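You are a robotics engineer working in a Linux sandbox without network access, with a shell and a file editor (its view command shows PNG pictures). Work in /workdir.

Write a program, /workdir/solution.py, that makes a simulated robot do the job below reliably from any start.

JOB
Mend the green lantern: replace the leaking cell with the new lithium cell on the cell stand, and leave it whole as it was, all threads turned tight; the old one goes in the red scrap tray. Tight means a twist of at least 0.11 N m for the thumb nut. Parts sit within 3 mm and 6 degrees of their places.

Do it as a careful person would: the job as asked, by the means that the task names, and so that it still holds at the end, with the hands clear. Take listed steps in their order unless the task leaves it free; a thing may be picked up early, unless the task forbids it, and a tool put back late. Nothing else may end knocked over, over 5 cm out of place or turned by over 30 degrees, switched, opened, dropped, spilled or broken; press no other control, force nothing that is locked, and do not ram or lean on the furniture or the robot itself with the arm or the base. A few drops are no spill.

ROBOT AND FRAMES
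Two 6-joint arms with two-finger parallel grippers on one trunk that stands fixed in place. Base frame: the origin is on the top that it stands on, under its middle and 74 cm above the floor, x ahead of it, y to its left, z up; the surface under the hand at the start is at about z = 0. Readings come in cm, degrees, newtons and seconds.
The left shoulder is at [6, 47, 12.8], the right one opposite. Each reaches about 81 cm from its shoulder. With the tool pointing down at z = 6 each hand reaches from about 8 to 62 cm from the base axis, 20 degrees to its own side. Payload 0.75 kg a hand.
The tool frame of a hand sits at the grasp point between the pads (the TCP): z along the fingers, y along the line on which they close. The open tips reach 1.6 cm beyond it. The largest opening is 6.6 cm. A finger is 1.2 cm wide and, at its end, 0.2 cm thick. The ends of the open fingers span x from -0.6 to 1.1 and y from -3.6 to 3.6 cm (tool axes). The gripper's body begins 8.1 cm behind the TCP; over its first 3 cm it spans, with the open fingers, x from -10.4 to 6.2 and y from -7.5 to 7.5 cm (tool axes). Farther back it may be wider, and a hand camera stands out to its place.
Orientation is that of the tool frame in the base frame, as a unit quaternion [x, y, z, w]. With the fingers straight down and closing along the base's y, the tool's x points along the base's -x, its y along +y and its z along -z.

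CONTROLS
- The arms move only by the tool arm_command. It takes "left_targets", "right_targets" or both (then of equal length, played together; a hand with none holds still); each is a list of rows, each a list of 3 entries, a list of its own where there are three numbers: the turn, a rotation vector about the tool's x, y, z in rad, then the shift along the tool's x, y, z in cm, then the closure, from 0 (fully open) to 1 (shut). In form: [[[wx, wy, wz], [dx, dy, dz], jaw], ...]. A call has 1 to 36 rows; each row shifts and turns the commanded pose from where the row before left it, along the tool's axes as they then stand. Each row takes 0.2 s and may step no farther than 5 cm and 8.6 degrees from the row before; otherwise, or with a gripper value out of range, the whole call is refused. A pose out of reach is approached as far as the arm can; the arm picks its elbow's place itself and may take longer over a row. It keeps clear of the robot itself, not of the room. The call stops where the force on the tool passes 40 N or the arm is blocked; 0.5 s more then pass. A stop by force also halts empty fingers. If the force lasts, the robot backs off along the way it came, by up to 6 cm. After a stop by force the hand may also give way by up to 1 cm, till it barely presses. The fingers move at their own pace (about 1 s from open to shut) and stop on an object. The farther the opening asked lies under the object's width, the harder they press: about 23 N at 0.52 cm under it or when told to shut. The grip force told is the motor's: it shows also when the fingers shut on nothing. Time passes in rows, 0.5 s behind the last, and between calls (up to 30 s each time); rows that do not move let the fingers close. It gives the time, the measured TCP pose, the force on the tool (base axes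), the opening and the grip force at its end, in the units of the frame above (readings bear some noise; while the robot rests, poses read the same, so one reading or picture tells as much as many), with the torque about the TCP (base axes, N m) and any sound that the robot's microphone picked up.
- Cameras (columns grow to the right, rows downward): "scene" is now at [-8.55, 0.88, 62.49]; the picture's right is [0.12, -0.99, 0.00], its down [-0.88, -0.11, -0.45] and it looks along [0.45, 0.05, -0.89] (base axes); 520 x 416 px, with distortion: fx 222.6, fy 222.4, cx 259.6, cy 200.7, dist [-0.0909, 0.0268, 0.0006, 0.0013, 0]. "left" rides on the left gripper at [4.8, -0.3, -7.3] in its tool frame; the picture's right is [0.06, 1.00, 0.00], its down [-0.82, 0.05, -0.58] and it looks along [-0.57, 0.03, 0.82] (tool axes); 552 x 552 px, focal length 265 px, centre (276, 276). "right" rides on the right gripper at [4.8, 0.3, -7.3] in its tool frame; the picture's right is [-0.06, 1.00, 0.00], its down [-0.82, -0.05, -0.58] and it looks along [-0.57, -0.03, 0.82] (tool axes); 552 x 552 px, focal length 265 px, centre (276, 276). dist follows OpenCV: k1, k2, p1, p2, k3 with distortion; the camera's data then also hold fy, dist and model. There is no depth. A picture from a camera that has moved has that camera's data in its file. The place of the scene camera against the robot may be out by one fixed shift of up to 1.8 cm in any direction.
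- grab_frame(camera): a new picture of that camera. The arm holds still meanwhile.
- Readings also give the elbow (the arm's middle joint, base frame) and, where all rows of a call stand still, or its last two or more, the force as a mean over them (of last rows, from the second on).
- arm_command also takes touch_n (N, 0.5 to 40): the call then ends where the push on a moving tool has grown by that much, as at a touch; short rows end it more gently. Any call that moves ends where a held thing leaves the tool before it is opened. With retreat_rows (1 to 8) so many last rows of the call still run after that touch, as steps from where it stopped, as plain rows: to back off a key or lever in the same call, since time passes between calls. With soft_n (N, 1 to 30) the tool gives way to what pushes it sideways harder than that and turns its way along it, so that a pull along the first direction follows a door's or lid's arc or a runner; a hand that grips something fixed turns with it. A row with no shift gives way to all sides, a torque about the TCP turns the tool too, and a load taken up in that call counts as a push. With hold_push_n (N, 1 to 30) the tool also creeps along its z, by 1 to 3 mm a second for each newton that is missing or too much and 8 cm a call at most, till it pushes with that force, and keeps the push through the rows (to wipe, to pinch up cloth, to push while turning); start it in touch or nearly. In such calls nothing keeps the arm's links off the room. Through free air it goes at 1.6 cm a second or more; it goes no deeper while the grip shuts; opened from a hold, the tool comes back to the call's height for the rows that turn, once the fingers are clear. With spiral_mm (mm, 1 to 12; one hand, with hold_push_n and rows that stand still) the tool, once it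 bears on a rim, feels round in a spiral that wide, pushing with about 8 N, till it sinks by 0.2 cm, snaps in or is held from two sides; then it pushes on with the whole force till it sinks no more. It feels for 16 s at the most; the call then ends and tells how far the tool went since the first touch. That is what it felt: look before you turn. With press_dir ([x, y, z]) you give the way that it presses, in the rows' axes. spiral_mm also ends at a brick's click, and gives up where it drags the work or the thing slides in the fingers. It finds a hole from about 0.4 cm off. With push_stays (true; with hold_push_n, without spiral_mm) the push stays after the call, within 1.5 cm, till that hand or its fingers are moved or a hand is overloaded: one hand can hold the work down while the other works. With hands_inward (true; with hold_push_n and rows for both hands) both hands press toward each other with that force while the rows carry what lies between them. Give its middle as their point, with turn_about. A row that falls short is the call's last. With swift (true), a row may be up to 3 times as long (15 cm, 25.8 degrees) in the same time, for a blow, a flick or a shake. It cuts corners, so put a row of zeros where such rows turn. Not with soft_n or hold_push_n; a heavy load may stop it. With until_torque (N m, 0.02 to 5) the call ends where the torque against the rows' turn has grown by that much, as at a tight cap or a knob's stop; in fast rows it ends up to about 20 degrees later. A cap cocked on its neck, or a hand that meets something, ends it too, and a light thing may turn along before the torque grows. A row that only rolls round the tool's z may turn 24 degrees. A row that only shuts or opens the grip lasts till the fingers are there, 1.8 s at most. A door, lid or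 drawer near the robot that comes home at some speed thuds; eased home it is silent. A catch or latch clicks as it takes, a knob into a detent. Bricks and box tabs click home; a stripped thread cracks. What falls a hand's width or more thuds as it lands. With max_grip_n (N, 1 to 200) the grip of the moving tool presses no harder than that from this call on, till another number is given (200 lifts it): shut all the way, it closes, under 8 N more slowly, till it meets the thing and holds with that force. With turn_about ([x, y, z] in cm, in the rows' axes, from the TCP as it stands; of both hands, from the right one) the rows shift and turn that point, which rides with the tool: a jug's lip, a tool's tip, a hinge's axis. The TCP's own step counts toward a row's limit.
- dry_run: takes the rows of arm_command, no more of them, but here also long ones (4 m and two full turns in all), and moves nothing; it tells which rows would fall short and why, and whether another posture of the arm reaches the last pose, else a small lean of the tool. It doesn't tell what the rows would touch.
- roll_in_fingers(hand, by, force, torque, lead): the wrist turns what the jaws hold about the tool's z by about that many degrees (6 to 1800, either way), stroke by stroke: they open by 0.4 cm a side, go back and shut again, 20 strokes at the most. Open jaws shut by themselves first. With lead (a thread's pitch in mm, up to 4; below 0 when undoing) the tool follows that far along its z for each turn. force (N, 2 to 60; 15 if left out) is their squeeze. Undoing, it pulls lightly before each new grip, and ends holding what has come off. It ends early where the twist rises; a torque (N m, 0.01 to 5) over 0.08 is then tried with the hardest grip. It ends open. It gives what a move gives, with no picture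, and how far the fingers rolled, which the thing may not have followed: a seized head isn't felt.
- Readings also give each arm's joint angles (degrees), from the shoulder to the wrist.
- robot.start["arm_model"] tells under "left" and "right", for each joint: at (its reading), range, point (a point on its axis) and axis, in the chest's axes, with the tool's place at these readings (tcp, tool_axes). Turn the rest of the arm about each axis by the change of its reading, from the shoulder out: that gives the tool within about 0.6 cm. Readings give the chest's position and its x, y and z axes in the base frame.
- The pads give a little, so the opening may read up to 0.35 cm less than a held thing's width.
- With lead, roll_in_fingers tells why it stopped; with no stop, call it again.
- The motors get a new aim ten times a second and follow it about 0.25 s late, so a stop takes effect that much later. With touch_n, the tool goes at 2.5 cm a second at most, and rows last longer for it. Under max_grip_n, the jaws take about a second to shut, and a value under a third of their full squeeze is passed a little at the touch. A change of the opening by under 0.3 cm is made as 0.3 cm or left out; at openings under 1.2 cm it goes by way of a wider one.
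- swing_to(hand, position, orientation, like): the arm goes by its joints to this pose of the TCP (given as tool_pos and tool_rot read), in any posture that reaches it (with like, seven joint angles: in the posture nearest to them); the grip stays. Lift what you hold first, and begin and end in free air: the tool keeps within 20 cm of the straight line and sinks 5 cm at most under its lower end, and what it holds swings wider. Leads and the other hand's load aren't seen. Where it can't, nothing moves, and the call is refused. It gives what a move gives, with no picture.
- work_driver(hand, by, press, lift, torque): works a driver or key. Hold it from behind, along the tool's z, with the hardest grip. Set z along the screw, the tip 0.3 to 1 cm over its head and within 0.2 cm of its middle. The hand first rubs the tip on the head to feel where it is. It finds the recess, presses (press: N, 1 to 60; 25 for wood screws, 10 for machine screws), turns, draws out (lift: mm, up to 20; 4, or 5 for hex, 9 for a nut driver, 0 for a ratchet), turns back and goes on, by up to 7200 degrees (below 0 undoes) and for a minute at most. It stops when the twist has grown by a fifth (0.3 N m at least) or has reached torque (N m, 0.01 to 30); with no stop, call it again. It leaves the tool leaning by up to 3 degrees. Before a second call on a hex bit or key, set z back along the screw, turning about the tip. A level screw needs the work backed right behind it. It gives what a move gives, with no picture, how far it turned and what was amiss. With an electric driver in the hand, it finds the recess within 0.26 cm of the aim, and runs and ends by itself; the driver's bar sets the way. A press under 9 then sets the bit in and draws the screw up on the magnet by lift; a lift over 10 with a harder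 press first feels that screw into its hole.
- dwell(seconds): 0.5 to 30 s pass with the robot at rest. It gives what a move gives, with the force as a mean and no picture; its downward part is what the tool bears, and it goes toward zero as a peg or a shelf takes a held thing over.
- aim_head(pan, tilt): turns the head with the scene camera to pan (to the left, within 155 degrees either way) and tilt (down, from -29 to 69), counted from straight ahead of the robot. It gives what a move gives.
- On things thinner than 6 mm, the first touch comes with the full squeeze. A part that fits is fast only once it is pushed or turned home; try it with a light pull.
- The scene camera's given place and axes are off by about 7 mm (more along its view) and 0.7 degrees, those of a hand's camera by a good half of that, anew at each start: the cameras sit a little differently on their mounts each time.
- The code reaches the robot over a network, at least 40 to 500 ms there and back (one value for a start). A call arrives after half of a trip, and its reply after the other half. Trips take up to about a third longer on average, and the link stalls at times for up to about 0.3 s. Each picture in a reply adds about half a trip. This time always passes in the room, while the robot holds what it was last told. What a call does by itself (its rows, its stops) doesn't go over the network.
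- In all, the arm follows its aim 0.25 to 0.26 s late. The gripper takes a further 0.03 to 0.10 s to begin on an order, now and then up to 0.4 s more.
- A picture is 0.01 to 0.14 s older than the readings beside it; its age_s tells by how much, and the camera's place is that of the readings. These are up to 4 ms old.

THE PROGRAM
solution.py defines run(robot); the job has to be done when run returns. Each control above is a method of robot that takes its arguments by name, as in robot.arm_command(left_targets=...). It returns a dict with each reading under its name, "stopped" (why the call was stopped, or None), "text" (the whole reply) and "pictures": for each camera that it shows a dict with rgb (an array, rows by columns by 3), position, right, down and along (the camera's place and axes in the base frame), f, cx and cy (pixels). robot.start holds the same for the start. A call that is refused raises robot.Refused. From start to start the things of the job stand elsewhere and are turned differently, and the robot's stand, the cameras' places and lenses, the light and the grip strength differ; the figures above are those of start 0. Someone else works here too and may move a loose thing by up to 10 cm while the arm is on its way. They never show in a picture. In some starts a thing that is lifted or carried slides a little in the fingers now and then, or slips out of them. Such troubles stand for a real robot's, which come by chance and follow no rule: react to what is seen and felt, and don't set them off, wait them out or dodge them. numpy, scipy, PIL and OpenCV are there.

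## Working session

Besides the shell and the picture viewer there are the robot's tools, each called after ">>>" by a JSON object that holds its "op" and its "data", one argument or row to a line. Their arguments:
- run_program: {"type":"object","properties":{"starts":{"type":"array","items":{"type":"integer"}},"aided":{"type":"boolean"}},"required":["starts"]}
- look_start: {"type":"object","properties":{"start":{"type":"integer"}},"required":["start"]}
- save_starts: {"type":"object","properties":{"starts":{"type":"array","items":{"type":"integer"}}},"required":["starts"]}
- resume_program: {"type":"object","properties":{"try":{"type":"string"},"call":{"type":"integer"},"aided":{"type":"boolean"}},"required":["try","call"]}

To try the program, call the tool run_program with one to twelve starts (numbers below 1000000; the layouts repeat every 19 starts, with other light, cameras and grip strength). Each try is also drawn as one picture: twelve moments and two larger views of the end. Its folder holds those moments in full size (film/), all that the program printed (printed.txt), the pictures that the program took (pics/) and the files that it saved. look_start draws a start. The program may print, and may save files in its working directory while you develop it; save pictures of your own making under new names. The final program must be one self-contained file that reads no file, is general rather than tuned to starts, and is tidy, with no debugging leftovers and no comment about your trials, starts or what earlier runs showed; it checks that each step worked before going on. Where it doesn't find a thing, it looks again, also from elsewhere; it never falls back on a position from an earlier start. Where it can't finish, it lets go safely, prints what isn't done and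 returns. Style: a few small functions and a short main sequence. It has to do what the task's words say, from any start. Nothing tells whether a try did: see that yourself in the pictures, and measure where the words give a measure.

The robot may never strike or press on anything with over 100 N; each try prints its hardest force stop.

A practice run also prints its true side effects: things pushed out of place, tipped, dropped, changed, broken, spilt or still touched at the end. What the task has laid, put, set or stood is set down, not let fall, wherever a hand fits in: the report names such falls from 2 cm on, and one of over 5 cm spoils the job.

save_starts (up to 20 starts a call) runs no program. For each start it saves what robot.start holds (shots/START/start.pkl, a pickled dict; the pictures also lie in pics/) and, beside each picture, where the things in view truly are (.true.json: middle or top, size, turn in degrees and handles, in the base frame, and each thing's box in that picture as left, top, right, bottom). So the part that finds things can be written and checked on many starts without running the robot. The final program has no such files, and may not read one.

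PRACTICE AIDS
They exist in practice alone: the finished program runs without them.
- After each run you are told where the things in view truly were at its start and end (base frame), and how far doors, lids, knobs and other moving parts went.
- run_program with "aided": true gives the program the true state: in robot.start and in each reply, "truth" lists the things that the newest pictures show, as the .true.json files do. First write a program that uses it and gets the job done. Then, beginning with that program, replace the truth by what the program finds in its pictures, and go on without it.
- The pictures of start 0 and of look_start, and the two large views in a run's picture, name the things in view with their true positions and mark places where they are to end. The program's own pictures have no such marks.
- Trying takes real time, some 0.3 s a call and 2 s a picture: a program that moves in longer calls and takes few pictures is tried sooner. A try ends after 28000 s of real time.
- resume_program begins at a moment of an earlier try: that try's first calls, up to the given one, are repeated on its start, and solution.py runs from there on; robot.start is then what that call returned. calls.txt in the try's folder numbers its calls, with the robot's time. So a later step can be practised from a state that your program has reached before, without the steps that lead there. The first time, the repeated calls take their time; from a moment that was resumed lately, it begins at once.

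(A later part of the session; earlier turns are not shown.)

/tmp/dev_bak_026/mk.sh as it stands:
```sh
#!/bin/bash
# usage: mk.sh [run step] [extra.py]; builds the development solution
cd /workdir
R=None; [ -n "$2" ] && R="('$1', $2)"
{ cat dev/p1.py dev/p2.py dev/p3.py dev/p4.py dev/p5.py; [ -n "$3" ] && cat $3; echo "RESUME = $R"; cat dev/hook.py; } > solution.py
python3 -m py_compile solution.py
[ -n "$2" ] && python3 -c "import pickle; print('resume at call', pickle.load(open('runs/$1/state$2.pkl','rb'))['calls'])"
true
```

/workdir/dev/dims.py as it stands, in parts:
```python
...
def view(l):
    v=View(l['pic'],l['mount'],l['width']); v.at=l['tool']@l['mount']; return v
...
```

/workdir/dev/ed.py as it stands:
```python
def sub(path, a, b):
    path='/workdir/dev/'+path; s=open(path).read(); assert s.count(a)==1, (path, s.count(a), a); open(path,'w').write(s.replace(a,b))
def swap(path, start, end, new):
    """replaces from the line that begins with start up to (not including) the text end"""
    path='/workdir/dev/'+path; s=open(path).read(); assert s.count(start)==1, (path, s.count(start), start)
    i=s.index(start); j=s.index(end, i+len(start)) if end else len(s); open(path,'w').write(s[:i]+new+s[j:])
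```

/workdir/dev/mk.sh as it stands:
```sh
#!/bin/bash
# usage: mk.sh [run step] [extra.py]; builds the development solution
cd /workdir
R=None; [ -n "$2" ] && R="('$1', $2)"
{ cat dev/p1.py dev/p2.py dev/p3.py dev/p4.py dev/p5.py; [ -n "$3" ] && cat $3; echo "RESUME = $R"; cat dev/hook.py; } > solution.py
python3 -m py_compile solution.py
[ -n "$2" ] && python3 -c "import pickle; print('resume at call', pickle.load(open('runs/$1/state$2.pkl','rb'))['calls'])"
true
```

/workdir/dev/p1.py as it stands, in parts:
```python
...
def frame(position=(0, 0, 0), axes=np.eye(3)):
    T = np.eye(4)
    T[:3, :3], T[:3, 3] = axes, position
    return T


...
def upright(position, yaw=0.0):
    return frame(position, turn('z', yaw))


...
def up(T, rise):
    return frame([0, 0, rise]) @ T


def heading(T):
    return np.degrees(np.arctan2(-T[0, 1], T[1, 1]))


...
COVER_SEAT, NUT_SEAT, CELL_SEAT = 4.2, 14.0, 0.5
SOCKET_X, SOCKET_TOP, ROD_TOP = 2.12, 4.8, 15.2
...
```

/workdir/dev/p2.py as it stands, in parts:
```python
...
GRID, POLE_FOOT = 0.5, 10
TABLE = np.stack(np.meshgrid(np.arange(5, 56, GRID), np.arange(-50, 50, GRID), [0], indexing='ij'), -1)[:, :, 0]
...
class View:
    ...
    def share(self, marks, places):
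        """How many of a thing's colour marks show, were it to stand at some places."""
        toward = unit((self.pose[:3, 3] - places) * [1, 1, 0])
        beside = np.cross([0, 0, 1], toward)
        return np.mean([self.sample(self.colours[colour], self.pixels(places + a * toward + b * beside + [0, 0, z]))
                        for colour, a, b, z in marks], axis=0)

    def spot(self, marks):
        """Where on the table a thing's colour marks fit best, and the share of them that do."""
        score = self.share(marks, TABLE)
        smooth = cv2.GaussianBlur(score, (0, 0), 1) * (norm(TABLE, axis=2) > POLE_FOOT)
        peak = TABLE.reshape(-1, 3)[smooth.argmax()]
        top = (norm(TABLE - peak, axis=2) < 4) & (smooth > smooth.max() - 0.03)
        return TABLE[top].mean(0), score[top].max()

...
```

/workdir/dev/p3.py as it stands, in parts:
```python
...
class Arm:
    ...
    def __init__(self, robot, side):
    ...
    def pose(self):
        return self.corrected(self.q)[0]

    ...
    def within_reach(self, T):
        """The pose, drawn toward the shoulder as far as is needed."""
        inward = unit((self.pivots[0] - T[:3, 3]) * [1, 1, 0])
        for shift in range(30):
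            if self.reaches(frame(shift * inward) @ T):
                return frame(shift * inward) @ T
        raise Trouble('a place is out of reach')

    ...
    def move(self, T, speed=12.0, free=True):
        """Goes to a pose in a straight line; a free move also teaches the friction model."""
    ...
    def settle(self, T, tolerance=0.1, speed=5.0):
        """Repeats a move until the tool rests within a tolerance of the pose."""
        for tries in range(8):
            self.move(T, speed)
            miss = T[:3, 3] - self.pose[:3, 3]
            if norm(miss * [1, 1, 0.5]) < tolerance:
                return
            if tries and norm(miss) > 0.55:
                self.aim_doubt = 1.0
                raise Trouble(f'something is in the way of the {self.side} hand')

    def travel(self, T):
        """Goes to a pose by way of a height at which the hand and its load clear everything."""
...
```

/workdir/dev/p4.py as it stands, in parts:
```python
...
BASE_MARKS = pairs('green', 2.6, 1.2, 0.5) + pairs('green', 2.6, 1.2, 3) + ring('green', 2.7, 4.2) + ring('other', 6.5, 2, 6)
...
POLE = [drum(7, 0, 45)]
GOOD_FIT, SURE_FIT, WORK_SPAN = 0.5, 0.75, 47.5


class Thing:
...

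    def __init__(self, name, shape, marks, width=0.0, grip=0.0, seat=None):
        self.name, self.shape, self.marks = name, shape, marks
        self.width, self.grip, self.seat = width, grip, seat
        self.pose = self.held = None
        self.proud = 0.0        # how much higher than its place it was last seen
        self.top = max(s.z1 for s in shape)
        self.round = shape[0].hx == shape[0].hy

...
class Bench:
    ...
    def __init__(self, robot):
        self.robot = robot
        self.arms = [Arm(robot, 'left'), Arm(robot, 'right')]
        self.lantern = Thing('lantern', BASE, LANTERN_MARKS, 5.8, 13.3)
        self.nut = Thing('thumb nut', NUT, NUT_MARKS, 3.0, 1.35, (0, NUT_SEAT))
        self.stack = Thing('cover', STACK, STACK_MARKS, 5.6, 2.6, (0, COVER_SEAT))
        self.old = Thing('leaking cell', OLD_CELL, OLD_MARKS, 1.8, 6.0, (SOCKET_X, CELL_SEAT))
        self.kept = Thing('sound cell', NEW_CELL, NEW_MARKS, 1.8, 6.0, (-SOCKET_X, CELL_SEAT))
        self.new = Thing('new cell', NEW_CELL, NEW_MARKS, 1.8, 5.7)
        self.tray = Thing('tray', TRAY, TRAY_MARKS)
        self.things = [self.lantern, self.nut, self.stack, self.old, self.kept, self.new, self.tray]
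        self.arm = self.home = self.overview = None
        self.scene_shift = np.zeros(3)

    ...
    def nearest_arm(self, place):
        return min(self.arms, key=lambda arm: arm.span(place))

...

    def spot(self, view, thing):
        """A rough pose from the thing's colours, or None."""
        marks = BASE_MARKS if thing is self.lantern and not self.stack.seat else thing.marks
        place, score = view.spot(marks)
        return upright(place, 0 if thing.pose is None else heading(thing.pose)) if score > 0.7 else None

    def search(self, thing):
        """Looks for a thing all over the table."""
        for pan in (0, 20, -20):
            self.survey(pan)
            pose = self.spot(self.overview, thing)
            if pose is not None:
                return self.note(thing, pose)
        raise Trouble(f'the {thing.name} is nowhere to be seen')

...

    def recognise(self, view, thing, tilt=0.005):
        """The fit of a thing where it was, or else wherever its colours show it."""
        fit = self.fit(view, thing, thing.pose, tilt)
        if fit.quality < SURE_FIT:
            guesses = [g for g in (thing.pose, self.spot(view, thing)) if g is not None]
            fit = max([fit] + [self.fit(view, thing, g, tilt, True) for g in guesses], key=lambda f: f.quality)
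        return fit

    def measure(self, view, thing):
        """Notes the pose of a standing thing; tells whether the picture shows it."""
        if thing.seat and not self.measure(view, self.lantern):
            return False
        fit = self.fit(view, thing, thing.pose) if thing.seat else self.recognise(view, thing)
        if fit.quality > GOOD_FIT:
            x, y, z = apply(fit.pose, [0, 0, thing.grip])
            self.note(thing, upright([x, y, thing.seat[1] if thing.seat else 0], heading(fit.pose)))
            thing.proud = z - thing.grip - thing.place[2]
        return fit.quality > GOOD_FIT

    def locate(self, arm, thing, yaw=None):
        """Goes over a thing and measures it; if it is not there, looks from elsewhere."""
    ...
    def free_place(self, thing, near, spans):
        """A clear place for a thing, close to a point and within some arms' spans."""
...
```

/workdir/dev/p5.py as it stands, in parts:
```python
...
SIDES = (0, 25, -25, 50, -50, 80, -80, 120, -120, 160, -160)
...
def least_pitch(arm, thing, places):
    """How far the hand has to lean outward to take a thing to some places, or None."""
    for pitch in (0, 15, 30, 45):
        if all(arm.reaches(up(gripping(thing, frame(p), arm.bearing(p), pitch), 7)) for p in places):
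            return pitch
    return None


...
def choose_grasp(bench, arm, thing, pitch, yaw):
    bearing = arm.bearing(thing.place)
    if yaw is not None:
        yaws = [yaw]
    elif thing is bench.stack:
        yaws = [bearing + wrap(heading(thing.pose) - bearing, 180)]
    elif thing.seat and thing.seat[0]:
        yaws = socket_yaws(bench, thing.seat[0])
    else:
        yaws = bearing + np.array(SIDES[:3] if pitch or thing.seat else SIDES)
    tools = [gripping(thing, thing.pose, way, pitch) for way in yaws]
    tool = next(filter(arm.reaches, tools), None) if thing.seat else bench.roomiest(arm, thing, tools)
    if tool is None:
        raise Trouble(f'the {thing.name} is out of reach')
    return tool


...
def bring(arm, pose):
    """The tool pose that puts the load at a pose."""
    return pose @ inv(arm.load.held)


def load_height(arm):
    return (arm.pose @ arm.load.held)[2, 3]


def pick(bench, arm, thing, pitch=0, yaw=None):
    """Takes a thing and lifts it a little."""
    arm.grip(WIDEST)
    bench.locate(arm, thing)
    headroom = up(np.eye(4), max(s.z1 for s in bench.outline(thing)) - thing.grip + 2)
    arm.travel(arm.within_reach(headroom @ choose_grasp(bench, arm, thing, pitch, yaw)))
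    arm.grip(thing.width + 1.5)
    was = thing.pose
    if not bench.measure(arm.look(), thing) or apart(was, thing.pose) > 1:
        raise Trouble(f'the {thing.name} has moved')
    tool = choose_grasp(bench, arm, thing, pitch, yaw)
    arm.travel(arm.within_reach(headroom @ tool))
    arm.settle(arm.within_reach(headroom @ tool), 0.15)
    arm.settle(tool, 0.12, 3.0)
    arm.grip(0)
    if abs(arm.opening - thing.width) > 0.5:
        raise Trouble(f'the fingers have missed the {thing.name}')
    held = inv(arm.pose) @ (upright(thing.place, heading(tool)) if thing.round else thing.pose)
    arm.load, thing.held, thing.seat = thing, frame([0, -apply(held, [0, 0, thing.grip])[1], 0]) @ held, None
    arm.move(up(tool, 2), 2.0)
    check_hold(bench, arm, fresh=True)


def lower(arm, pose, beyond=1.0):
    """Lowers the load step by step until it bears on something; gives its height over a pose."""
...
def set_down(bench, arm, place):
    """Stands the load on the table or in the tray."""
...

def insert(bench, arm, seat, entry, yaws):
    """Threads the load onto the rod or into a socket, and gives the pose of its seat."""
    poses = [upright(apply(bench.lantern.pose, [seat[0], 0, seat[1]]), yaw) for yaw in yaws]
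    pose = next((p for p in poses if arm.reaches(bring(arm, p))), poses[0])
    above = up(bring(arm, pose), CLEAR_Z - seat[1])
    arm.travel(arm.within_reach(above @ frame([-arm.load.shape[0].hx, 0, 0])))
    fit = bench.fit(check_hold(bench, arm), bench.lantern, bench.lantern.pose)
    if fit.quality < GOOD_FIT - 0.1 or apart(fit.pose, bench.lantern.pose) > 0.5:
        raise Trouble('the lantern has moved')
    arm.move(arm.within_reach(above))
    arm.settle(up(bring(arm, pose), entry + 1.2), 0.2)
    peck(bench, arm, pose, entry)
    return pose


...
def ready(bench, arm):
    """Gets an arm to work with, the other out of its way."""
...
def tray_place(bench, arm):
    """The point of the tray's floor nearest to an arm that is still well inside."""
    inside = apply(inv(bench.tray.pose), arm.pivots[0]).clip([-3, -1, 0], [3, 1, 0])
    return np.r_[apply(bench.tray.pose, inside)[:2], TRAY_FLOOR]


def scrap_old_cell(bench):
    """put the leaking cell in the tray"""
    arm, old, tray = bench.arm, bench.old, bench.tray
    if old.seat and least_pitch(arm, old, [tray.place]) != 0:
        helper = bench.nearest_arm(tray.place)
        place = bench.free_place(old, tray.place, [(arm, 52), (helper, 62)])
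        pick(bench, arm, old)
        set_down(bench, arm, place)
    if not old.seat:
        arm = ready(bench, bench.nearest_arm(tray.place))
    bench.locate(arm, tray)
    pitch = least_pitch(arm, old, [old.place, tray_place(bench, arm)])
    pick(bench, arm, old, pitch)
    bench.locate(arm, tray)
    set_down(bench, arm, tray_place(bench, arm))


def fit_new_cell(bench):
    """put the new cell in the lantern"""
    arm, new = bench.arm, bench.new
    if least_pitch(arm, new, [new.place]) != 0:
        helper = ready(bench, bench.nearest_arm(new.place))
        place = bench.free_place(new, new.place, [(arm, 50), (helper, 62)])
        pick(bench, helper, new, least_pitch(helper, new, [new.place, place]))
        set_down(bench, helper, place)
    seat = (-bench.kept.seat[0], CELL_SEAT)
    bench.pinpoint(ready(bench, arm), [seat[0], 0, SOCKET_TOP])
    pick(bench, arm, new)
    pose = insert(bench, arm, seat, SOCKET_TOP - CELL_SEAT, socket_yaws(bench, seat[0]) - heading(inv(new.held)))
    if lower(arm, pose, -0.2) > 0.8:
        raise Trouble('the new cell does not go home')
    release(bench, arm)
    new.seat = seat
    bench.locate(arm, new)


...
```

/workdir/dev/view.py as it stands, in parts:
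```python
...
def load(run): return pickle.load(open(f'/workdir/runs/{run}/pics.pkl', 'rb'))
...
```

```bash
cd /workdir && cat dev/ed.py && cp -r dev /tmp/dev_bak_027 && cat > /tmp/e1.py <<'EOF'
import sys; sys.path.insert(0, '/workdir/dev')
from ed import *
P2, P3, P4, P5 = (f'/workdir/dev/p{k}.py' for k in (2, 3, 4, 5))
sub(P2, '''    def spot(self, marks):
        """Where on the table a thing's colour marks fit best, and the share of them that do."""
        score = self.share(marks, TABLE)
        smooth = cv2.GaussianBlur(score, (0, 0), 1) * (norm(TABLE, axis=2) > POLE_FOOT)
''', '''    def spot(self, marks, near=None):
        """Where on the table a thing's colour marks fit best, and the share of them that do."""
        score = self.share(marks, TABLE)
        smooth = cv2.GaussianBlur(score, (0, 0), 1) * (norm(TABLE, axis=2) > POLE_FOOT)
        if near is not None:
            smooth -= 0.02 * (norm((TABLE - near[:3, 3])[..., :2], axis=2) - 11).clip(0)
''')
sub(P3, "if tries and norm(miss) > 0.55:", "if tries and max(norm(miss[:2]), -miss[2]) > 0.55:")
swap(P4, '    def spot(self, view, thing):', '    def search(self, thing):', '''    def marks(self, thing):
        return BASE_MARKS if thing is self.lantern and not self.stack.seat else thing.marks

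    def spot(self, view, thing):
        """A rough pose from the thing's colours, or None."""
        place, score = view.spot(self.marks(thing), thing.pose)
        return upright(place, 0 if thing.pose is None else heading(thing.pose)) if score > 0.7 else None

''')
swap(P4, '    def recognise(self, view', '    def measure(self, view', '''    def recognise(self, view, thing, tilt=0.005):
        """The fit of a thing where it was, or else wherever its colours show it."""
        best = self.fit(view, thing, thing.pose, tilt)
        for guess, enough in ((thing.pose, SURE_FIT), (None, GOOD_FIT + 0.1)):
            if best.quality < enough and (guess is not None or (guess := self.spot(view, thing)) is not None):
                fit = self.fit(view, thing, guess, tilt, True)
                if fit.quality > best.quality and view.share(self.marks(thing), fit.pose[:3, 3]) > 0.45:
                    best = fit
        return best

''')
sub(P4, "def __init__(self, name, shape, marks, width=0.0, grip=0.0, seat=None):", "def __init__(self, name, shape, marks, width=0.0, grip=0.0, seat=None, pitch=0):")
sub(P4, "self.width, self.grip, self.seat = width, grip, seat", "self.width, self.grip, self.seat, self.pitch = width, grip, seat, pitch")
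sub(P4, "OLD_MARKS, 1.8, 6.0, (SOCKET_X, CELL_SEAT))", "OLD_MARKS, 1.8, 5.7, (SOCKET_X, CELL_SEAT), CELL_PITCH)")
sub(P4, "NEW_MARKS, 1.8, 6.0, (-SOCKET_X, CELL_SEAT))", "NEW_MARKS, seat=(-SOCKET_X, CELL_SEAT))")
sub(P4, "NEW_MARKS, 1.8, 5.7)", "NEW_MARKS, 1.8, 5.7, pitch=CELL_PITCH)")
sub(P4, "GOOD_FIT, SURE_FIT, WORK_SPAN = 0.5, 0.75, 47.5\n", "GOOD_FIT, SURE_FIT, WORK_SPAN = 0.5, 0.75, 47.5\nCELL_PITCH = 7                      # the lean that keeps the gripper's body off the rod\n")
sub(P5, "for pitch in (0, 15, 30, 45):", "for pitch in (thing.pitch, 15, 30, 45):")
sub(P5, "SIDES[:3] if pitch or thing.seat else SIDES", "SIDES[:3] if pitch > thing.pitch or thing.seat else SIDES")
sub(P5, '''def pick(bench, arm, thing, pitch=0, yaw=None):
    """Takes a thing and lifts it a little."""
''', '''def pick(bench, arm, thing, pitch=None, yaw=None):
    """Takes a thing and lifts it a little."""
    pitch = pitch or thing.pitch
''')
sub(P5, '''    arm.move(arm.within_reach(above))
    arm.settle(up(bring(arm, pose), entry + 1.2), 0.2)
''', '''    near = up(bring(arm, pose), entry + 3)
    arm.travel(clear_of_rod(bench, arm, near))
    arm.move(near)
    arm.settle(up(bring(arm, pose), entry + 1.2), 0.2)
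''')
sub(P5, '''def insert(bench, arm, seat''', '''def clear_of_rod(bench, arm, tool):
    """A tool pose over a socket, moved out to where the load can rise past the rod."""
    outward = ((tool @ arm.load.held)[:3, 3] - bench.lantern.place) * [1, 1, 0]
    return arm.within_reach(frame(2 * outward) @ tool)


def insert(bench, arm, seat''')
swap(P5, 'def scrap_old_cell(bench):', 'def fit_new_cell(bench):', '''def pick_old_cell(bench, arm, pitch=None):
    seated = bench.old.seat
    pick(bench, arm, bench.old, pitch)
    if seated:
        arm.move(up(arm.pose, SOCKET_TOP + 3 - load_height(arm)), 3.0)
        arm.move(clear_of_rod(bench, arm, arm.pose))


def scrap_old_cell(bench):
    """put the leaking cell in the tray"""
    arm, old, tray = bench.arm, bench.old, bench.tray
    if old.seat and least_pitch(arm, old, [tray.place]) != old.pitch:
        helper = bench.nearest_arm(tray.place)
        place = bench.free_place(old, tray.place, [(arm, 52), (helper, 62)])
        pick_old_cell(bench, arm)
        set_down(bench, arm, place)
    if not old.seat:
        arm = ready(bench, bench.nearest_arm(tray.place))
    bench.locate(arm, tray)
    pick_old_cell(bench, arm, least_pitch(arm, old, [old.place, tray_place(bench, arm)]))
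    bench.locate(arm, tray)
    set_down(bench, arm, tray_place(bench, arm))


''')
sub(P5, "if least_pitch(arm, new, [new.place]) != 0:", "if least_pitch(arm, new, [new.place]) != new.pitch:")
sub(P5, "if lower(arm, pose, -0.2) > 0.8:", "if lower(arm, pose, 0.6) > 0.5:")
EOF
python3 /tmp/e1.py && dev/mk.sh
```

```text
def sub(path, a, b):
    path='/workdir/dev/'+path; s=open(path).read(); assert s.count(a)==1, (path, s.count(a), a); open(path,'w').write(s.replace(a,b))
def swap(path, start, end, new):
    """replaces from the line that begins with start up to (not including) the text end"""
    path='/workdir/dev/'+path; s=open(path).read(); assert s.count(start)==1, (path, s.count(start), start)
    i=s.index(start); j=s.index(end, i+len(start)) if end else len(s); open(path,'w').write(s[:i]+new+s[j:])Traceback (most recent call last):
  File "/tmp/e1.py", line 4, in <module>
    sub(P2, '''    def spot(self, marks):
    ~~~^^^^^^^^^^^^^^^^^^^^^^^^^^^^^^^^^^
            """Where on the table a thing's colour marks fit best, and the share of them that do."""
            ^^^^^^^^^^^^^^^^^^^^^^^^^^^^^^^^^^^^^^^^^^^^^^^^^^^^^^^^^^^^^^^^^^^^^^^^^^^^^^^^^^^^^^^^
    ...<7 lines>...
                smooth -= 0.02 * (norm((TABLE - near[:3, 3])[..., :2], axis=2) - 11).clip(0)
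                ^^^^^^^^^^^^^^^^^^^^^^^^^^^^^^^^^^^^^^^^^^^^^^^^^^^^^^^^^^^^^^^^^^^^^^^^^^^^
    ''')
    ^^^^
  File "/workdir/dev/ed.py", line 2, in sub
    path='/workdir/dev/'+path; s=open(path).read(); assert s.count(a)==1, (path, s.count(a), a); open(path,'w').write(s.replace(a,b))
                                 ~~~~^^^^^^
FileNotFoundError: [Errno 2] No such file or directory: '/workdir/dev//workdir/dev/p2.py'
```

```bash
cd /workdir && sed -i "s|f'/workdir/dev/p{k}.py'|f'p{k}.py'|" /tmp/e1.py && python3 /tmp/e1.py && dev/mk.sh
```

```text
(no output)
```

>>> {"op": "run_program", "data": {
  "starts": [23,36,37,38,39,40,41,42,43,44,45,46],
  "aided": true
}}

```text
start 23: the program ran to its end; ended at 1397 s after 718 calls; force stops 0; side effects: none; picture: runs/030_start23/film.png
truly, at the start (base frame, cm): lantern base middle [31.5, 9.0, 7.6], turned -136.0 degrees; lithium cell middle [29.8, 16.8, 3.3], turned -18.0 degrees; cell cover middle [31.5, 9.0, 5.9], turned -136.0 degrees; reflector disc middle [31.5, 9.0, 8.1], turned -136.0 degrees; diode tower middle [31.5, 9.0, 10.3], turned -136.0 degrees; lantern globe middle [31.5, 9.0, 10.1], turned -136.0 degrees; lantern hood middle [31.5, 9.0, 13.0], turned -136.0 degrees; thumb nut middle [31.5, 9.0, 14.8], turned -136.0 degrees; red scrap tray top [32.5, -25.0, 0.4], turned -90.0 degrees; cell stand middle [32.0, 25.0, 1.0], turned -90.0 degrees; travel adapter middle [45.0, 12.0, 2.3], turned -82.0 degrees; scrap tray middle [32.5, -25.0, 1.4], turned -90.0 degrees; leaflet middle [59.0, -5.3, 13.3], turned -92.0 degrees
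truly, at the end (base frame, cm): lantern base middle [31.5, 8.9, 7.6], turned -136.0 degrees; cell cover middle [31.5, 9.0, 5.9], turned -136.0 degrees; reflector disc middle [31.5, 9.0, 8.1], turned -138.0 degrees; lantern globe middle [31.4, 9.1, 10.1], turned -138.0 degrees; lantern hood middle [31.5, 9.0, 13.0], turned -139.0 degrees; thumb nut middle [31.5, 8.9, 14.8], turned -100.0 degrees; leaking cell middle [31.6, -28.2, 3.7], turned 62.0 degrees; red scrap tray top [32.5, -25.0, 0.4], turned -90.0 degrees; light bulb middle [25.0, -48.0, 2.9], turned -8.0 degrees; cell stand middle [32.0, 25.0, 1.0], turned -90.0 degrees; scrap tray middle [32.5, -25.0, 1.4], turned -90.0 degrees; travel adapter middle [45.0, 12.0, 2.3], turned -82.0 degrees
Trying to put the leaking cell in the tray: the leaking cell is not in the hand.
The lantern is mended.

start 36: the program ran to its end; ended at 1119 s after 530 calls; force stops 0; side effects: none; picture: runs/030_start36/film.png
truly, at the start (base frame, cm): lantern base middle [16.0, 15.0, 7.6], turned -48.0 degrees; lithium cell middle [38.8, 9.2, 3.3], turned -141.0 degrees; cell cover middle [16.0, 15.0, 5.9], turned -48.0 degrees; reflector disc middle [16.0, 15.0, 8.1], turned -48.0 degrees; lantern globe middle [16.0, 15.0, 10.1], turned -48.0 degrees; lantern hood middle [16.0, 15.0, 13.0], turned -48.0 degrees; thumb nut middle [16.0, 15.0, 14.8], turned -48.0 degrees; red scrap tray top [25.4, -5.0, 0.4], turned -7.0 degrees; light bulb middle [25.0, -58.0, 2.9], turned -8.0 degrees; cell stand middle [32.0, 15.0, 1.0], turned -90.0 degrees
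truly, at the end (base frame, cm): lantern base middle [16.1, 14.2, 7.6], turned -44.0 degrees; cell cover middle [16.2, 14.2, 5.9], turned -44.0 degrees; reflector disc middle [16.2, 14.2, 8.1], turned -44.0 degrees; lantern globe middle [16.3, 14.2, 10.1], turned -44.0 degrees; lantern hood middle [16.2, 14.2, 13.0], turned -44.0 degrees; thumb nut middle [16.1, 14.2, 14.8], turned -2.0 degrees; leaking cell middle [22.6, -3.8, 3.7], turned 109.0 degrees; light bulb middle [25.0, -58.0, 2.9], turned -8.0 degrees; cell stand middle [32.0, 15.0, 1.0], turned -90.0 degrees
The lantern is mended.

start 37: the program ran to its end; ended at 1321 s after 624 calls; force stops 0; side effects: none; picture: runs/030_start37/film.png
truly, at the start (base frame, cm): lantern base middle [42.3, -8.7, 7.6], turned -20.0 degrees; lithium cell middle [32.0, 4.7, 3.3], turned -142.0 degrees; cell cover middle [42.3, -8.7, 5.9], turned -20.0 degrees; reflector disc middle [42.3, -8.7, 8.1], turned -20.0 degrees; diode tower middle [42.3, -8.7, 10.3], turned -20.0 degrees; lantern globe middle [42.3, -8.7, 10.1], turned -20.0 degrees; lantern hood middle [42.3, -8.7, 13.0], turned -20.0 degrees; thumb nut middle [42.3, -8.7, 14.8], turned -20.0 degrees; red scrap tray top [32.5, -30.0, 0.4], turned -90.0 degrees; scrap tray middle [32.5, -30.0, 1.4], turned -90.0 degrees; travel adapter middle [45.0, 7.0, 2.3], turned -82.0 degrees; cell stand middle [32.0, 20.0, 1.0], turned -90.0 degrees; leaflet middle [62.4, 3.3, 13.3], turned -92.0 degrees; light bulb middle [25.0, -53.0, 2.9], turned -8.0 degrees
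truly, at the end (base frame, cm): lantern base middle [42.3, -8.7, 7.6], turned -20.0 degrees; lithium cell middle [44.3, -9.5, 3.8], turned -45.0 degrees; cell cover middle [42.3, -8.6, 5.9], turned -20.0 degrees; reflector disc middle [42.3, -8.6, 8.1], turned -20.0 degrees; lantern globe middle [42.3, -8.5, 10.1], turned -20.0 degrees; lantern hood middle [42.3, -8.6, 13.0], turned -20.0 degrees; thumb nut middle [42.3, -8.7, 14.8], turned 50.0 degrees; leaking cell middle [31.6, -32.9, 3.7], turned -152.0 degrees; red scrap tray top [32.5, -30.0, 0.4], turned -90.0 degrees; light bulb middle [25.0, -53.0, 2.9], turned -8.0 degrees; scrap tray middle [32.5, -30.0, 1.4], turned -90.0 degrees; cell stand middle [32.0, 20.0, 1.0], turned -90.0 degrees
The lantern is mended.

start 38: the program ran to its end; ended at 1343 s after 699 calls; force stops 0; side effects: none; picture: runs/030_start38/film.png
truly, at the start (base frame, cm): lantern base middle [29.8, 1.1, 7.6], turned -91.0 degrees; lithium cell middle [32.4, 14.2, 3.3], turned -135.0 degrees; cell cover middle [29.8, 1.1, 5.9], turned -91.0 degrees; reflector disc middle [29.8, 1.1, 8.1], turned -91.0 degrees; diode tower middle [29.8, 1.1, 10.3], turned -91.0 degrees; lantern globe middle [29.8, 1.1, 10.1], turned -91.0 degrees; lantern hood middle [29.8, 1.1, 13.0], turned -91.0 degrees; thumb nut middle [29.8, 1.1, 14.8], turned -91.0 degrees; red scrap tray top [32.5, -25.0, 0.4], turned -90.0 degrees; scrap tray middle [32.5, -25.0, 1.4], turned -90.0 degrees; travel adapter middle [45.0, 12.0, 2.3], turned -82.0 degrees; cell stand middle [32.0, 25.0, 1.0], turned -90.0 degrees; leaflet middle [63.1, -7.1, 13.3], turned -91.0 degrees; light bulb middle [25.0, -48.0, 2.9], turned -8.0 degrees
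truly, at the end (base frame, cm): lantern base middle [29.7, 1.2, 7.6], turned -91.0 degrees; cell cover middle [29.8, 1.2, 5.9], turned -91.0 degrees; reflector disc middle [29.7, 1.2, 8.1], turned -88.0 degrees; lantern globe middle [29.8, 1.3, 10.1], turned -90.0 degrees; lantern hood middle [29.7, 1.2, 13.0], turned -88.0 degrees; thumb nut middle [29.7, 1.2, 14.8], turned -57.0 degrees; leaking cell middle [31.9, -27.9, 3.7], turned 61.0 degrees; red scrap tray top [32.5, -25.0, 0.4], turned -90.0 degrees; light bulb middle [25.0, -48.0, 2.9], turned -8.0 degrees; cell stand middle [32.0, 25.0, 1.0], turned -90.0 degrees; scrap tray middle [32.5, -25.0, 1.4], turned -90.0 degrees; travel adapter middle [45.0, 12.0, 2.3], turned -82.0 degrees
The lantern is mended.

start 39: the program ran to its end; ended at 1180 s after 621 calls; force stops 0; side effects: none; picture: runs/030_start39/film.png
truly, at the start (base frame, cm): lantern base middle [26.8, 8.4, 7.6], turned -51.0 degrees; lithium cell middle [24.6, 18.1, 3.3], turned -48.0 degrees; cell cover middle [26.8, 8.4, 5.9], turned -51.0 degrees; reflector disc middle [26.8, 8.4, 8.1], turned -51.0 degrees; diode tower middle [26.8, 8.4, 10.3], turned -51.0 degrees; lantern globe middle [26.8, 8.4, 10.1], turned -51.0 degrees; lantern hood middle [26.8, 8.4, 13.0], turned -51.0 degrees; thumb nut middle [26.8, 8.4, 14.8], turned -51.0 degrees; red scrap tray top [34.0, -9.5, 0.4], turned 58.0 degrees; cell stand middle [32.0, 25.0, 1.0], turned -90.0 degrees; light bulb middle [25.0, -48.0, 2.9], turned -8.0 degrees; travel adapter middle [45.0, 12.0, 2.3], turned -82.0 degrees; leaflet middle [60.3, 11.9, 13.3], turned -86.0 degrees
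truly, at the end (base frame, cm): lantern base middle [27.8, 6.5, 7.6], turned -49.0 degrees; cell cover middle [27.8, 6.5, 5.9], turned -49.0 degrees; reflector disc middle [27.7, 6.6, 8.1], turned -50.0 degrees; lantern globe middle [27.7, 6.6, 10.1], turned -49.0 degrees; lantern hood middle [27.7, 6.6, 13.0], turned -50.0 degrees; thumb nut middle [27.8, 6.5, 14.8], turned 30.0 degrees; leaking cell middle [31.2, -11.4, 3.7], turned 81.0 degrees; red scrap tray top [34.0, -9.5, 0.4], turned 58.0 degrees; light bulb middle [25.0, -48.0, 2.9], turned -8.0 degrees; cell stand middle [32.0, 25.0, 1.0], turned -90.0 degrees; travel adapter middle [45.0, 12.0, 2.3], turned -82.0 degrees; scrap tray middle [34.0, -9.5, 1.4], turned 58.0 degrees
The lantern is mended.

start 40: the program ran to its end; ended at 1345 s after 709 calls; force stops 0; side effects: none; picture: runs/030_start40/film.png
truly, at the start (base frame, cm): lantern base middle [32.6, 1.9, 7.6], turned -78.0 degrees; lithium cell middle [28.1, 12.1, 3.3], turned -43.0 degrees; cell cover middle [32.6, 1.9, 5.9], turned -78.0 degrees; reflector disc middle [32.6, 1.9, 8.1], turned -78.0 degrees; diode tower middle [32.6, 1.9, 10.3], turned -78.0 degrees; lantern globe middle [32.6, 1.9, 10.1], turned -78.0 degrees; lantern hood middle [32.6, 1.9, 13.0], turned -78.0 degrees; thumb nut middle [32.6, 1.9, 14.8], turned -78.0 degrees; red scrap tray top [32.5, -25.0, 0.4], turned -90.0 degrees; cell stand middle [32.0, 25.0, 1.0], turned -90.0 degrees; travel adapter middle [45.0, 12.0, 2.3], turned -82.0 degrees; scrap tray middle [32.5, -25.0, 1.4], turned -90.0 degrees; leaflet middle [60.2, -3.1, 13.3], turned -89.0 degrees
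truly, at the end (base frame, cm): lantern base middle [32.7, 1.7, 7.6], turned -78.0 degrees; cell cover middle [32.6, 1.7, 5.9], turned -78.0 degrees; reflector disc middle [32.7, 1.6, 8.1], turned -78.0 degrees; lantern globe middle [32.7, 1.6, 10.1], turned -77.0 degrees; lantern hood middle [32.7, 1.7, 13.0], turned -78.0 degrees; thumb nut middle [32.7, 1.7, 14.8], turned -54.0 degrees; leaking cell middle [31.5, -28.0, 3.7], turned 124.0 degrees; red scrap tray top [32.5, -25.0, 0.4], turned -90.0 degrees; light bulb middle [25.0, -48.0, 2.9], turned -8.0 degrees; cell stand middle [32.0, 25.0, 1.0], turned -90.0 degrees; scrap tray middle [32.5, -25.0, 1.4], turned -90.0 degrees; travel adapter middle [45.0, 12.0, 2.3], turned -82.0 degrees
The lantern is mended.

start 41: the program ran to its end; ended at 414 s after 182 calls; force stops 6, the hardest at 76 N; side effects: ln nut is still touched; ln worn does not stay where it was left; picture: runs/030_start41/film.png
truly, at the start (base frame, cm): lantern base middle [20.2, 2.8, 7.6], turned -38.0 degrees; lithium cell middle [16.4, 14.7, 3.3], turned -63.0 degrees; cell cover middle [20.2, 2.8, 5.9], turned -38.0 degrees; reflector disc middle [20.2, 2.8, 8.1], turned -38.0 degrees; lantern globe middle [20.2, 2.8, 10.1], turned -38.0 degrees; lantern hood middle [20.2, 2.8, 13.0], turned -38.0 degrees; thumb nut middle [20.2, 2.8, 14.8], turned -38.0 degrees; red scrap tray top [39.3, -7.2, 0.4], turned -171.0 degrees; cell stand middle [32.0, 20.0, 1.0], turned -90.0 degrees; scrap tray middle [39.3, -7.2, 1.4], turned -171.0 degrees; travel adapter middle [45.0, 7.0, 2.3], turned -82.0 degrees; leaflet middle [60.8, -0.7, 13.3], turned -91.0 degrees
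truly, at the end (base frame, cm): lantern base middle [29.4, 47.5, 16.6], turned 45.0 degrees; lithium cell middle [17.3, 27.6, 0.9], turned 137.0 degrees; cell cover middle [29.0, 47.7, 15.0], turned 45.0 degrees; reflector disc middle [29.6, 47.5, 17.1], turned 45.0 degrees; diode tower middle [30.1, 47.3, 19.2], turned 45.0 degrees; lantern globe middle [30.0, 47.3, 19.0], turned 44.0 degrees; lantern hood middle [30.8, 47.0, 21.8], turned 43.0 degrees; thumb nut middle [31.3, 46.8, 24.2], turned 3.0 degrees; red scrap tray top [39.3, -7.2, 0.4], turned -171.0 degrees; light bulb middle [25.0, -53.0, 2.9], turned -8.0 degrees; cell stand middle [32.0, 20.0, 1.0], turned -90.0 degrees
Trying to take off the thumb nut: the left arm was stopped: stopped in row 8 (left hand): the force on the tool passed its limit at 76 N (the readings are from after the stop); the commanded pose is now the measured one.
Trying to take off the thumb nut: the left arm was stopped: stopped in row 7 (left hand): the force on the tool passed its limit at 47 N (the readings are from after the stop); the commanded pose is now the measured one.
Trying to take off the thumb nut: the left arm was stopped: stopped in row 7 (left hand): the force on the tool passed its limit at 55 N (the readings are from after the stop); the commanded pose is now the measured one.
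Not done: take off the thumb nut; lift off the cover with all that stands on it; find the leaking cell; put the leaking cell in the tray; put the new cell in the lantern; put the cover back with all that stands on it; put the thumb nut on the rod; turn the thumb nut tight; stand the lantern where it was.
Trying to Frees the hands: stands down what they hold, and takes them up.: the left arm was stopped: stopped in row 7 (left hand): the force on the tool passed its limit at 47 N (the readings are from after the stop); the commanded pose is now the measured one.
Trying to Frees the hands: stands down what they hold, and takes them up.: the left arm was stopped: stopped in row 7 (left hand): the force on the tool passed its limit at 60 N (the readings are from after the stop); the commanded pose is now the measured one.
Trying to Frees the hands: stands down what they hold, and takes them up.: the left arm was stopped: stopped in row 7 (left hand): the force on the tool passed its limit at 62 N (the readings are from after the stop); the commanded pose is now the measured one.

start 42: the program ran to its end; ended at 1310 s after 629 calls; force stops 0; side effects: none; picture: runs/030_start42/film.png
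truly, at the start (base frame, cm): lantern base middle [31.5, 8.9, 7.6], turned -136.0 degrees; lithium cell middle [29.8, 16.8, 3.3], turned -18.0 degrees; cell cover middle [31.5, 8.9, 5.9], turned -136.0 degrees; reflector disc middle [31.5, 8.9, 8.1], turned -136.0 degrees; diode tower middle [31.5, 8.9, 10.3], turned -136.0 degrees; lantern globe middle [31.5, 8.9, 10.1], turned -136.0 degrees; lantern hood middle [31.5, 8.9, 13.0], turned -136.0 degrees; thumb nut middle [31.5, 8.9, 14.8], turned -136.0 degrees; red scrap tray top [32.5, -25.0, 0.4], turned -90.0 degrees; cell stand middle [32.0, 25.0, 1.0], turned -90.0 degrees; travel adapter middle [45.0, 12.0, 2.3], turned -82.0 degrees; scrap tray middle [32.5, -25.0, 1.4], turned -90.0 degrees; leaflet middle [59.0, -5.3, 13.3], turned -92.0 degrees
truly, at the end (base frame, cm): lantern base middle [31.5, 9.0, 7.6], turned -139.0 degrees; cell cover middle [31.5, 9.0, 5.9], turned -138.0 degrees; reflector disc middle [31.5, 9.1, 8.1], turned -140.0 degrees; lantern globe middle [31.6, 9.1, 10.1], turned -138.0 degrees; lantern hood middle [31.6, 9.1, 13.0], turned -139.0 degrees; thumb nut middle [31.5, 9.0, 14.8], turned -104.0 degrees; leaking cell middle [31.5, -27.8, 3.7], turned 72.0 degrees; red scrap tray top [32.5, -25.0, 0.4], turned -90.0 degrees; light bulb middle [25.0, -48.0, 2.9], turned -8.0 degrees; scrap tray middle [32.5, -25.0, 1.4], turned -90.0 degrees; cell stand middle [32.0, 25.0, 1.0], turned -90.0 degrees; travel adapter middle [45.0, 12.0, 2.3], turned -82.0 degrees
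The lantern is mended.

start 43: the program ran to its end; ended at 1164 s after 586 calls; force stops 0; side effects: none; picture: runs/030_start43/film.png
truly, at the start (base frame, cm): lantern base middle [26.3, -6.7, 7.6], turned -95.0 degrees; lithium cell middle [34.4, -13.9, 3.3], turned 84.0 degrees; cell cover middle [26.3, -6.7, 5.9], turned -95.0 degrees; reflector disc middle [26.3, -6.7, 8.1], turned -95.0 degrees; lantern globe middle [26.3, -6.7, 10.1], turned -95.0 degrees; lantern hood middle [26.3, -6.7, 13.0], turned -95.0 degrees; thumb nut middle [26.3, -6.7, 14.8], turned -95.0 degrees; red scrap tray top [32.5, -30.0, 0.4], turned -90.0 degrees; light bulb middle [25.0, -53.0, 2.9], turned -8.0 degrees; scrap tray middle [32.5, -30.0, 1.4], turned -90.0 degrees; cell stand middle [32.0, 20.0, 1.0], turned -90.0 degrees
truly, at the end (base frame, cm): lantern base middle [27.7, -5.1, 7.6], turned -90.0 degrees; cell cover middle [27.8, -5.1, 5.9], turned -90.0 degrees; reflector disc middle [27.8, -5.1, 8.1], turned -90.0 degrees; lantern globe middle [27.7, -5.1, 10.1], turned -90.0 degrees; lantern hood middle [27.8, -5.2, 13.0], turned -90.0 degrees; thumb nut middle [27.7, -5.1, 14.8], turned -55.0 degrees; leaking cell middle [31.6, -32.9, 3.7], turned -152.0 degrees; red scrap tray top [32.5, -30.0, 0.4], turned -90.0 degrees; light bulb middle [25.0, -53.0, 2.9], turned -8.0 degrees; scrap tray middle [32.5, -30.0, 1.4], turned -90.0 degrees; cell stand middle [32.0, 20.0, 1.0], turned -90.0 degrees
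Trying to put the new cell in the lantern: the right arm was stopped: stopped in row 6 (right hand): the held thing left the tool; the commanded pose is now the measured one.
The lantern is mended.

start 44: the program ran to its end; ended at 1331 s after 641 calls; force stops 0; side effects: none; picture: runs/030_start44/film.png
truly, at the start (base frame, cm): lantern base middle [11.5, 18.7, 7.6], turned -147.0 degrees; lithium cell middle [31.0, 23.3, 3.3], turned -91.0 degrees; cell cover middle [11.5, 18.7, 5.9], turned -147.0 degrees; reflector disc middle [11.5, 18.7, 8.1], turned -147.0 degrees; lantern globe middle [11.5, 18.7, 10.1], turned -147.0 degrees; lantern hood middle [11.5, 18.7, 13.0], turned -147.0 degrees; thumb nut middle [11.5, 18.7, 14.8], turned -147.0 degrees; red scrap tray top [35.0, -5.0, 0.4], turned 131.0 degrees; light bulb middle [25.0, -48.0, 2.9], turned -8.0 degrees; cell stand middle [29.4, 27.4, 1.0], turned -125.0 degrees; travel adapter middle [45.0, 12.0, 2.3], turned -82.0 degrees
truly, at the end (base frame, cm): lantern base middle [11.5, 18.7, 7.6], turned -147.0 degrees; cell cover middle [11.6, 18.7, 5.9], turned -147.0 degrees; reflector disc middle [11.5, 18.7, 8.1], turned -148.0 degrees; lantern globe middle [11.5, 18.8, 10.1], turned -147.0 degrees; lantern hood middle [11.5, 18.8, 13.0], turned -148.0 degrees; thumb nut middle [11.5, 18.7, 14.8], turned -90.0 degrees; leaking cell middle [36.1, -7.9, 3.7], turned 102.0 degrees; red scrap tray top [35.0, -5.0, 0.4], turned 131.0 degrees; light bulb middle [25.0, -48.0, 2.9], turned -8.0 degrees; cell stand middle [29.4, 27.4, 1.0], turned -125.0 degrees; travel adapter middle [45.0, 12.0, 2.3], turned -82.0 degrees
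The lantern is mended.

start 45: the program ran to its end; ended at 1147 s after 588 calls; force stops 0; side effects: none; picture: runs/030_start45/film.png
truly, at the start (base frame, cm): lantern base middle [16.7, 0.4, 7.6], turned -174.0 degrees; lithium cell middle [38.0, 9.0, 3.3], turned -138.0 degrees; cell cover middle [16.7, 0.4, 5.9], turned -174.0 degrees; reflector disc middle [16.7, 0.4, 8.1], turned -174.0 degrees; lantern globe middle [16.7, 0.4, 10.1], turned -174.0 degrees; lantern hood middle [16.7, 0.4, 13.0], turned -174.0 degrees; thumb nut middle [16.7, 0.4, 14.8], turned -174.0 degrees; red scrap tray top [32.9, -15.6, 0.4], turned 141.0 degrees; scrap tray middle [32.9, -15.6, 1.4], turned 141.0 degrees; cell stand middle [32.0, 15.0, 1.0], turned -90.0 degrees; travel adapter middle [45.0, 2.0, 2.3], turned -82.0 degrees; leaflet middle [60.1, -12.6, 13.3], turned -91.0 degrees
truly, at the end (base frame, cm): lantern base middle [16.7, -2.1, 7.6], turned -165.0 degrees; lithium cell middle [14.8, -2.6, 3.8], turned 163.0 degrees; cell cover middle [16.7, -2.1, 5.9], turned -165.0 degrees; reflector disc middle [16.7, -2.1, 8.1], turned -165.0 degrees; lantern globe middle [16.7, -2.1, 10.1], turned -165.0 degrees; lantern hood middle [16.7, -2.1, 13.0], turned -165.0 degrees; thumb nut middle [16.7, -2.1, 15.4], turned -102.0 degrees; leaking cell middle [31.0, -15.2, 3.7], turned -129.0 degrees; red scrap tray top [32.9, -15.6, 0.4], turned 141.0 degrees; light bulb middle [25.0, -58.0, 2.9], turned -8.0 degrees; scrap tray middle [32.9, -15.6, 1.4], turned 141.0 degrees; cell stand middle [32.0, 15.0, 1.0], turned -90.0 degrees
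Trying to turn the thumb nut tight: a place is out of reach.
Trying to turn the thumb nut tight: a place is out of reach.
Trying to turn the thumb nut tight: a place is out of reach.
Not done: turn the thumb nut tight; stand the lantern where it was.

start 46: the program ran to its end; ended at 1304 s after 607 calls; force stops 0; side effects: none; picture: runs/030_start46/film.png
truly, at the start (base frame, cm): lantern base middle [26.8, -6.0, 7.6], turned -148.0 degrees; lithium cell middle [46.1, 6.7, 3.3], turned -128.0 degrees; cell cover middle [26.8, -6.0, 5.9], turned -148.0 degrees; reflector disc middle [26.8, -6.0, 8.1], turned -148.0 degrees; diode tower middle [26.8, -6.0, 10.3], turned -148.0 degrees; lantern globe middle [26.8, -6.0, 10.1], turned -148.0 degrees; lantern hood middle [26.8, -6.0, 13.0], turned -148.0 degrees; thumb nut middle [26.8, -6.0, 14.8], turned -148.0 degrees; red scrap tray top [32.5, -25.0, 0.4], turned -90.0 degrees; scrap tray middle [32.5, -25.0, 1.4], turned -90.0 degrees; travel adapter middle [45.0, 12.0, 2.3], turned -82.0 degrees; cell stand middle [32.0, 25.0, 1.0], turned -90.0 degrees; light bulb middle [25.0, -48.0, 2.9], turned -8.0 degrees; leaflet middle [61.4, 3.5, 13.3], turned -91.0 degrees
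truly, at the end (base frame, cm): lantern base middle [27.3, -4.7, 7.6], turned -149.0 degrees; lithium cell middle [25.5, -5.7, 3.8], turned 153.0 degrees; cell cover middle [27.3, -4.6, 5.9], turned -150.0 degrees; reflector disc middle [27.3, -4.6, 8.1], turned -149.0 degrees; diode tower middle [27.3, -4.7, 10.2], turned -149.0 degrees; lantern globe middle [27.3, -4.6, 10.1], turned -149.0 degrees; lantern hood middle [27.3, -4.7, 13.0], turned -149.0 degrees; thumb nut middle [27.3, -4.7, 14.8], turned -161.0 degrees; leaking cell middle [31.7, -27.9, 3.7], turned -143.0 degrees; red scrap tray top [32.5, -25.0, 0.4], turned -90.0 degrees; light bulb middle [25.0, -48.0, 2.9], turned -8.0 degrees; cell stand middle [32.0, 25.0, 1.0], turned -90.0 degrees; scrap tray middle [32.5, -25.0, 1.4], turned -90.0 degrees; travel adapter middle [45.0, 12.0, 2.3], turned -82.0 degrees
The lantern is mended.
```

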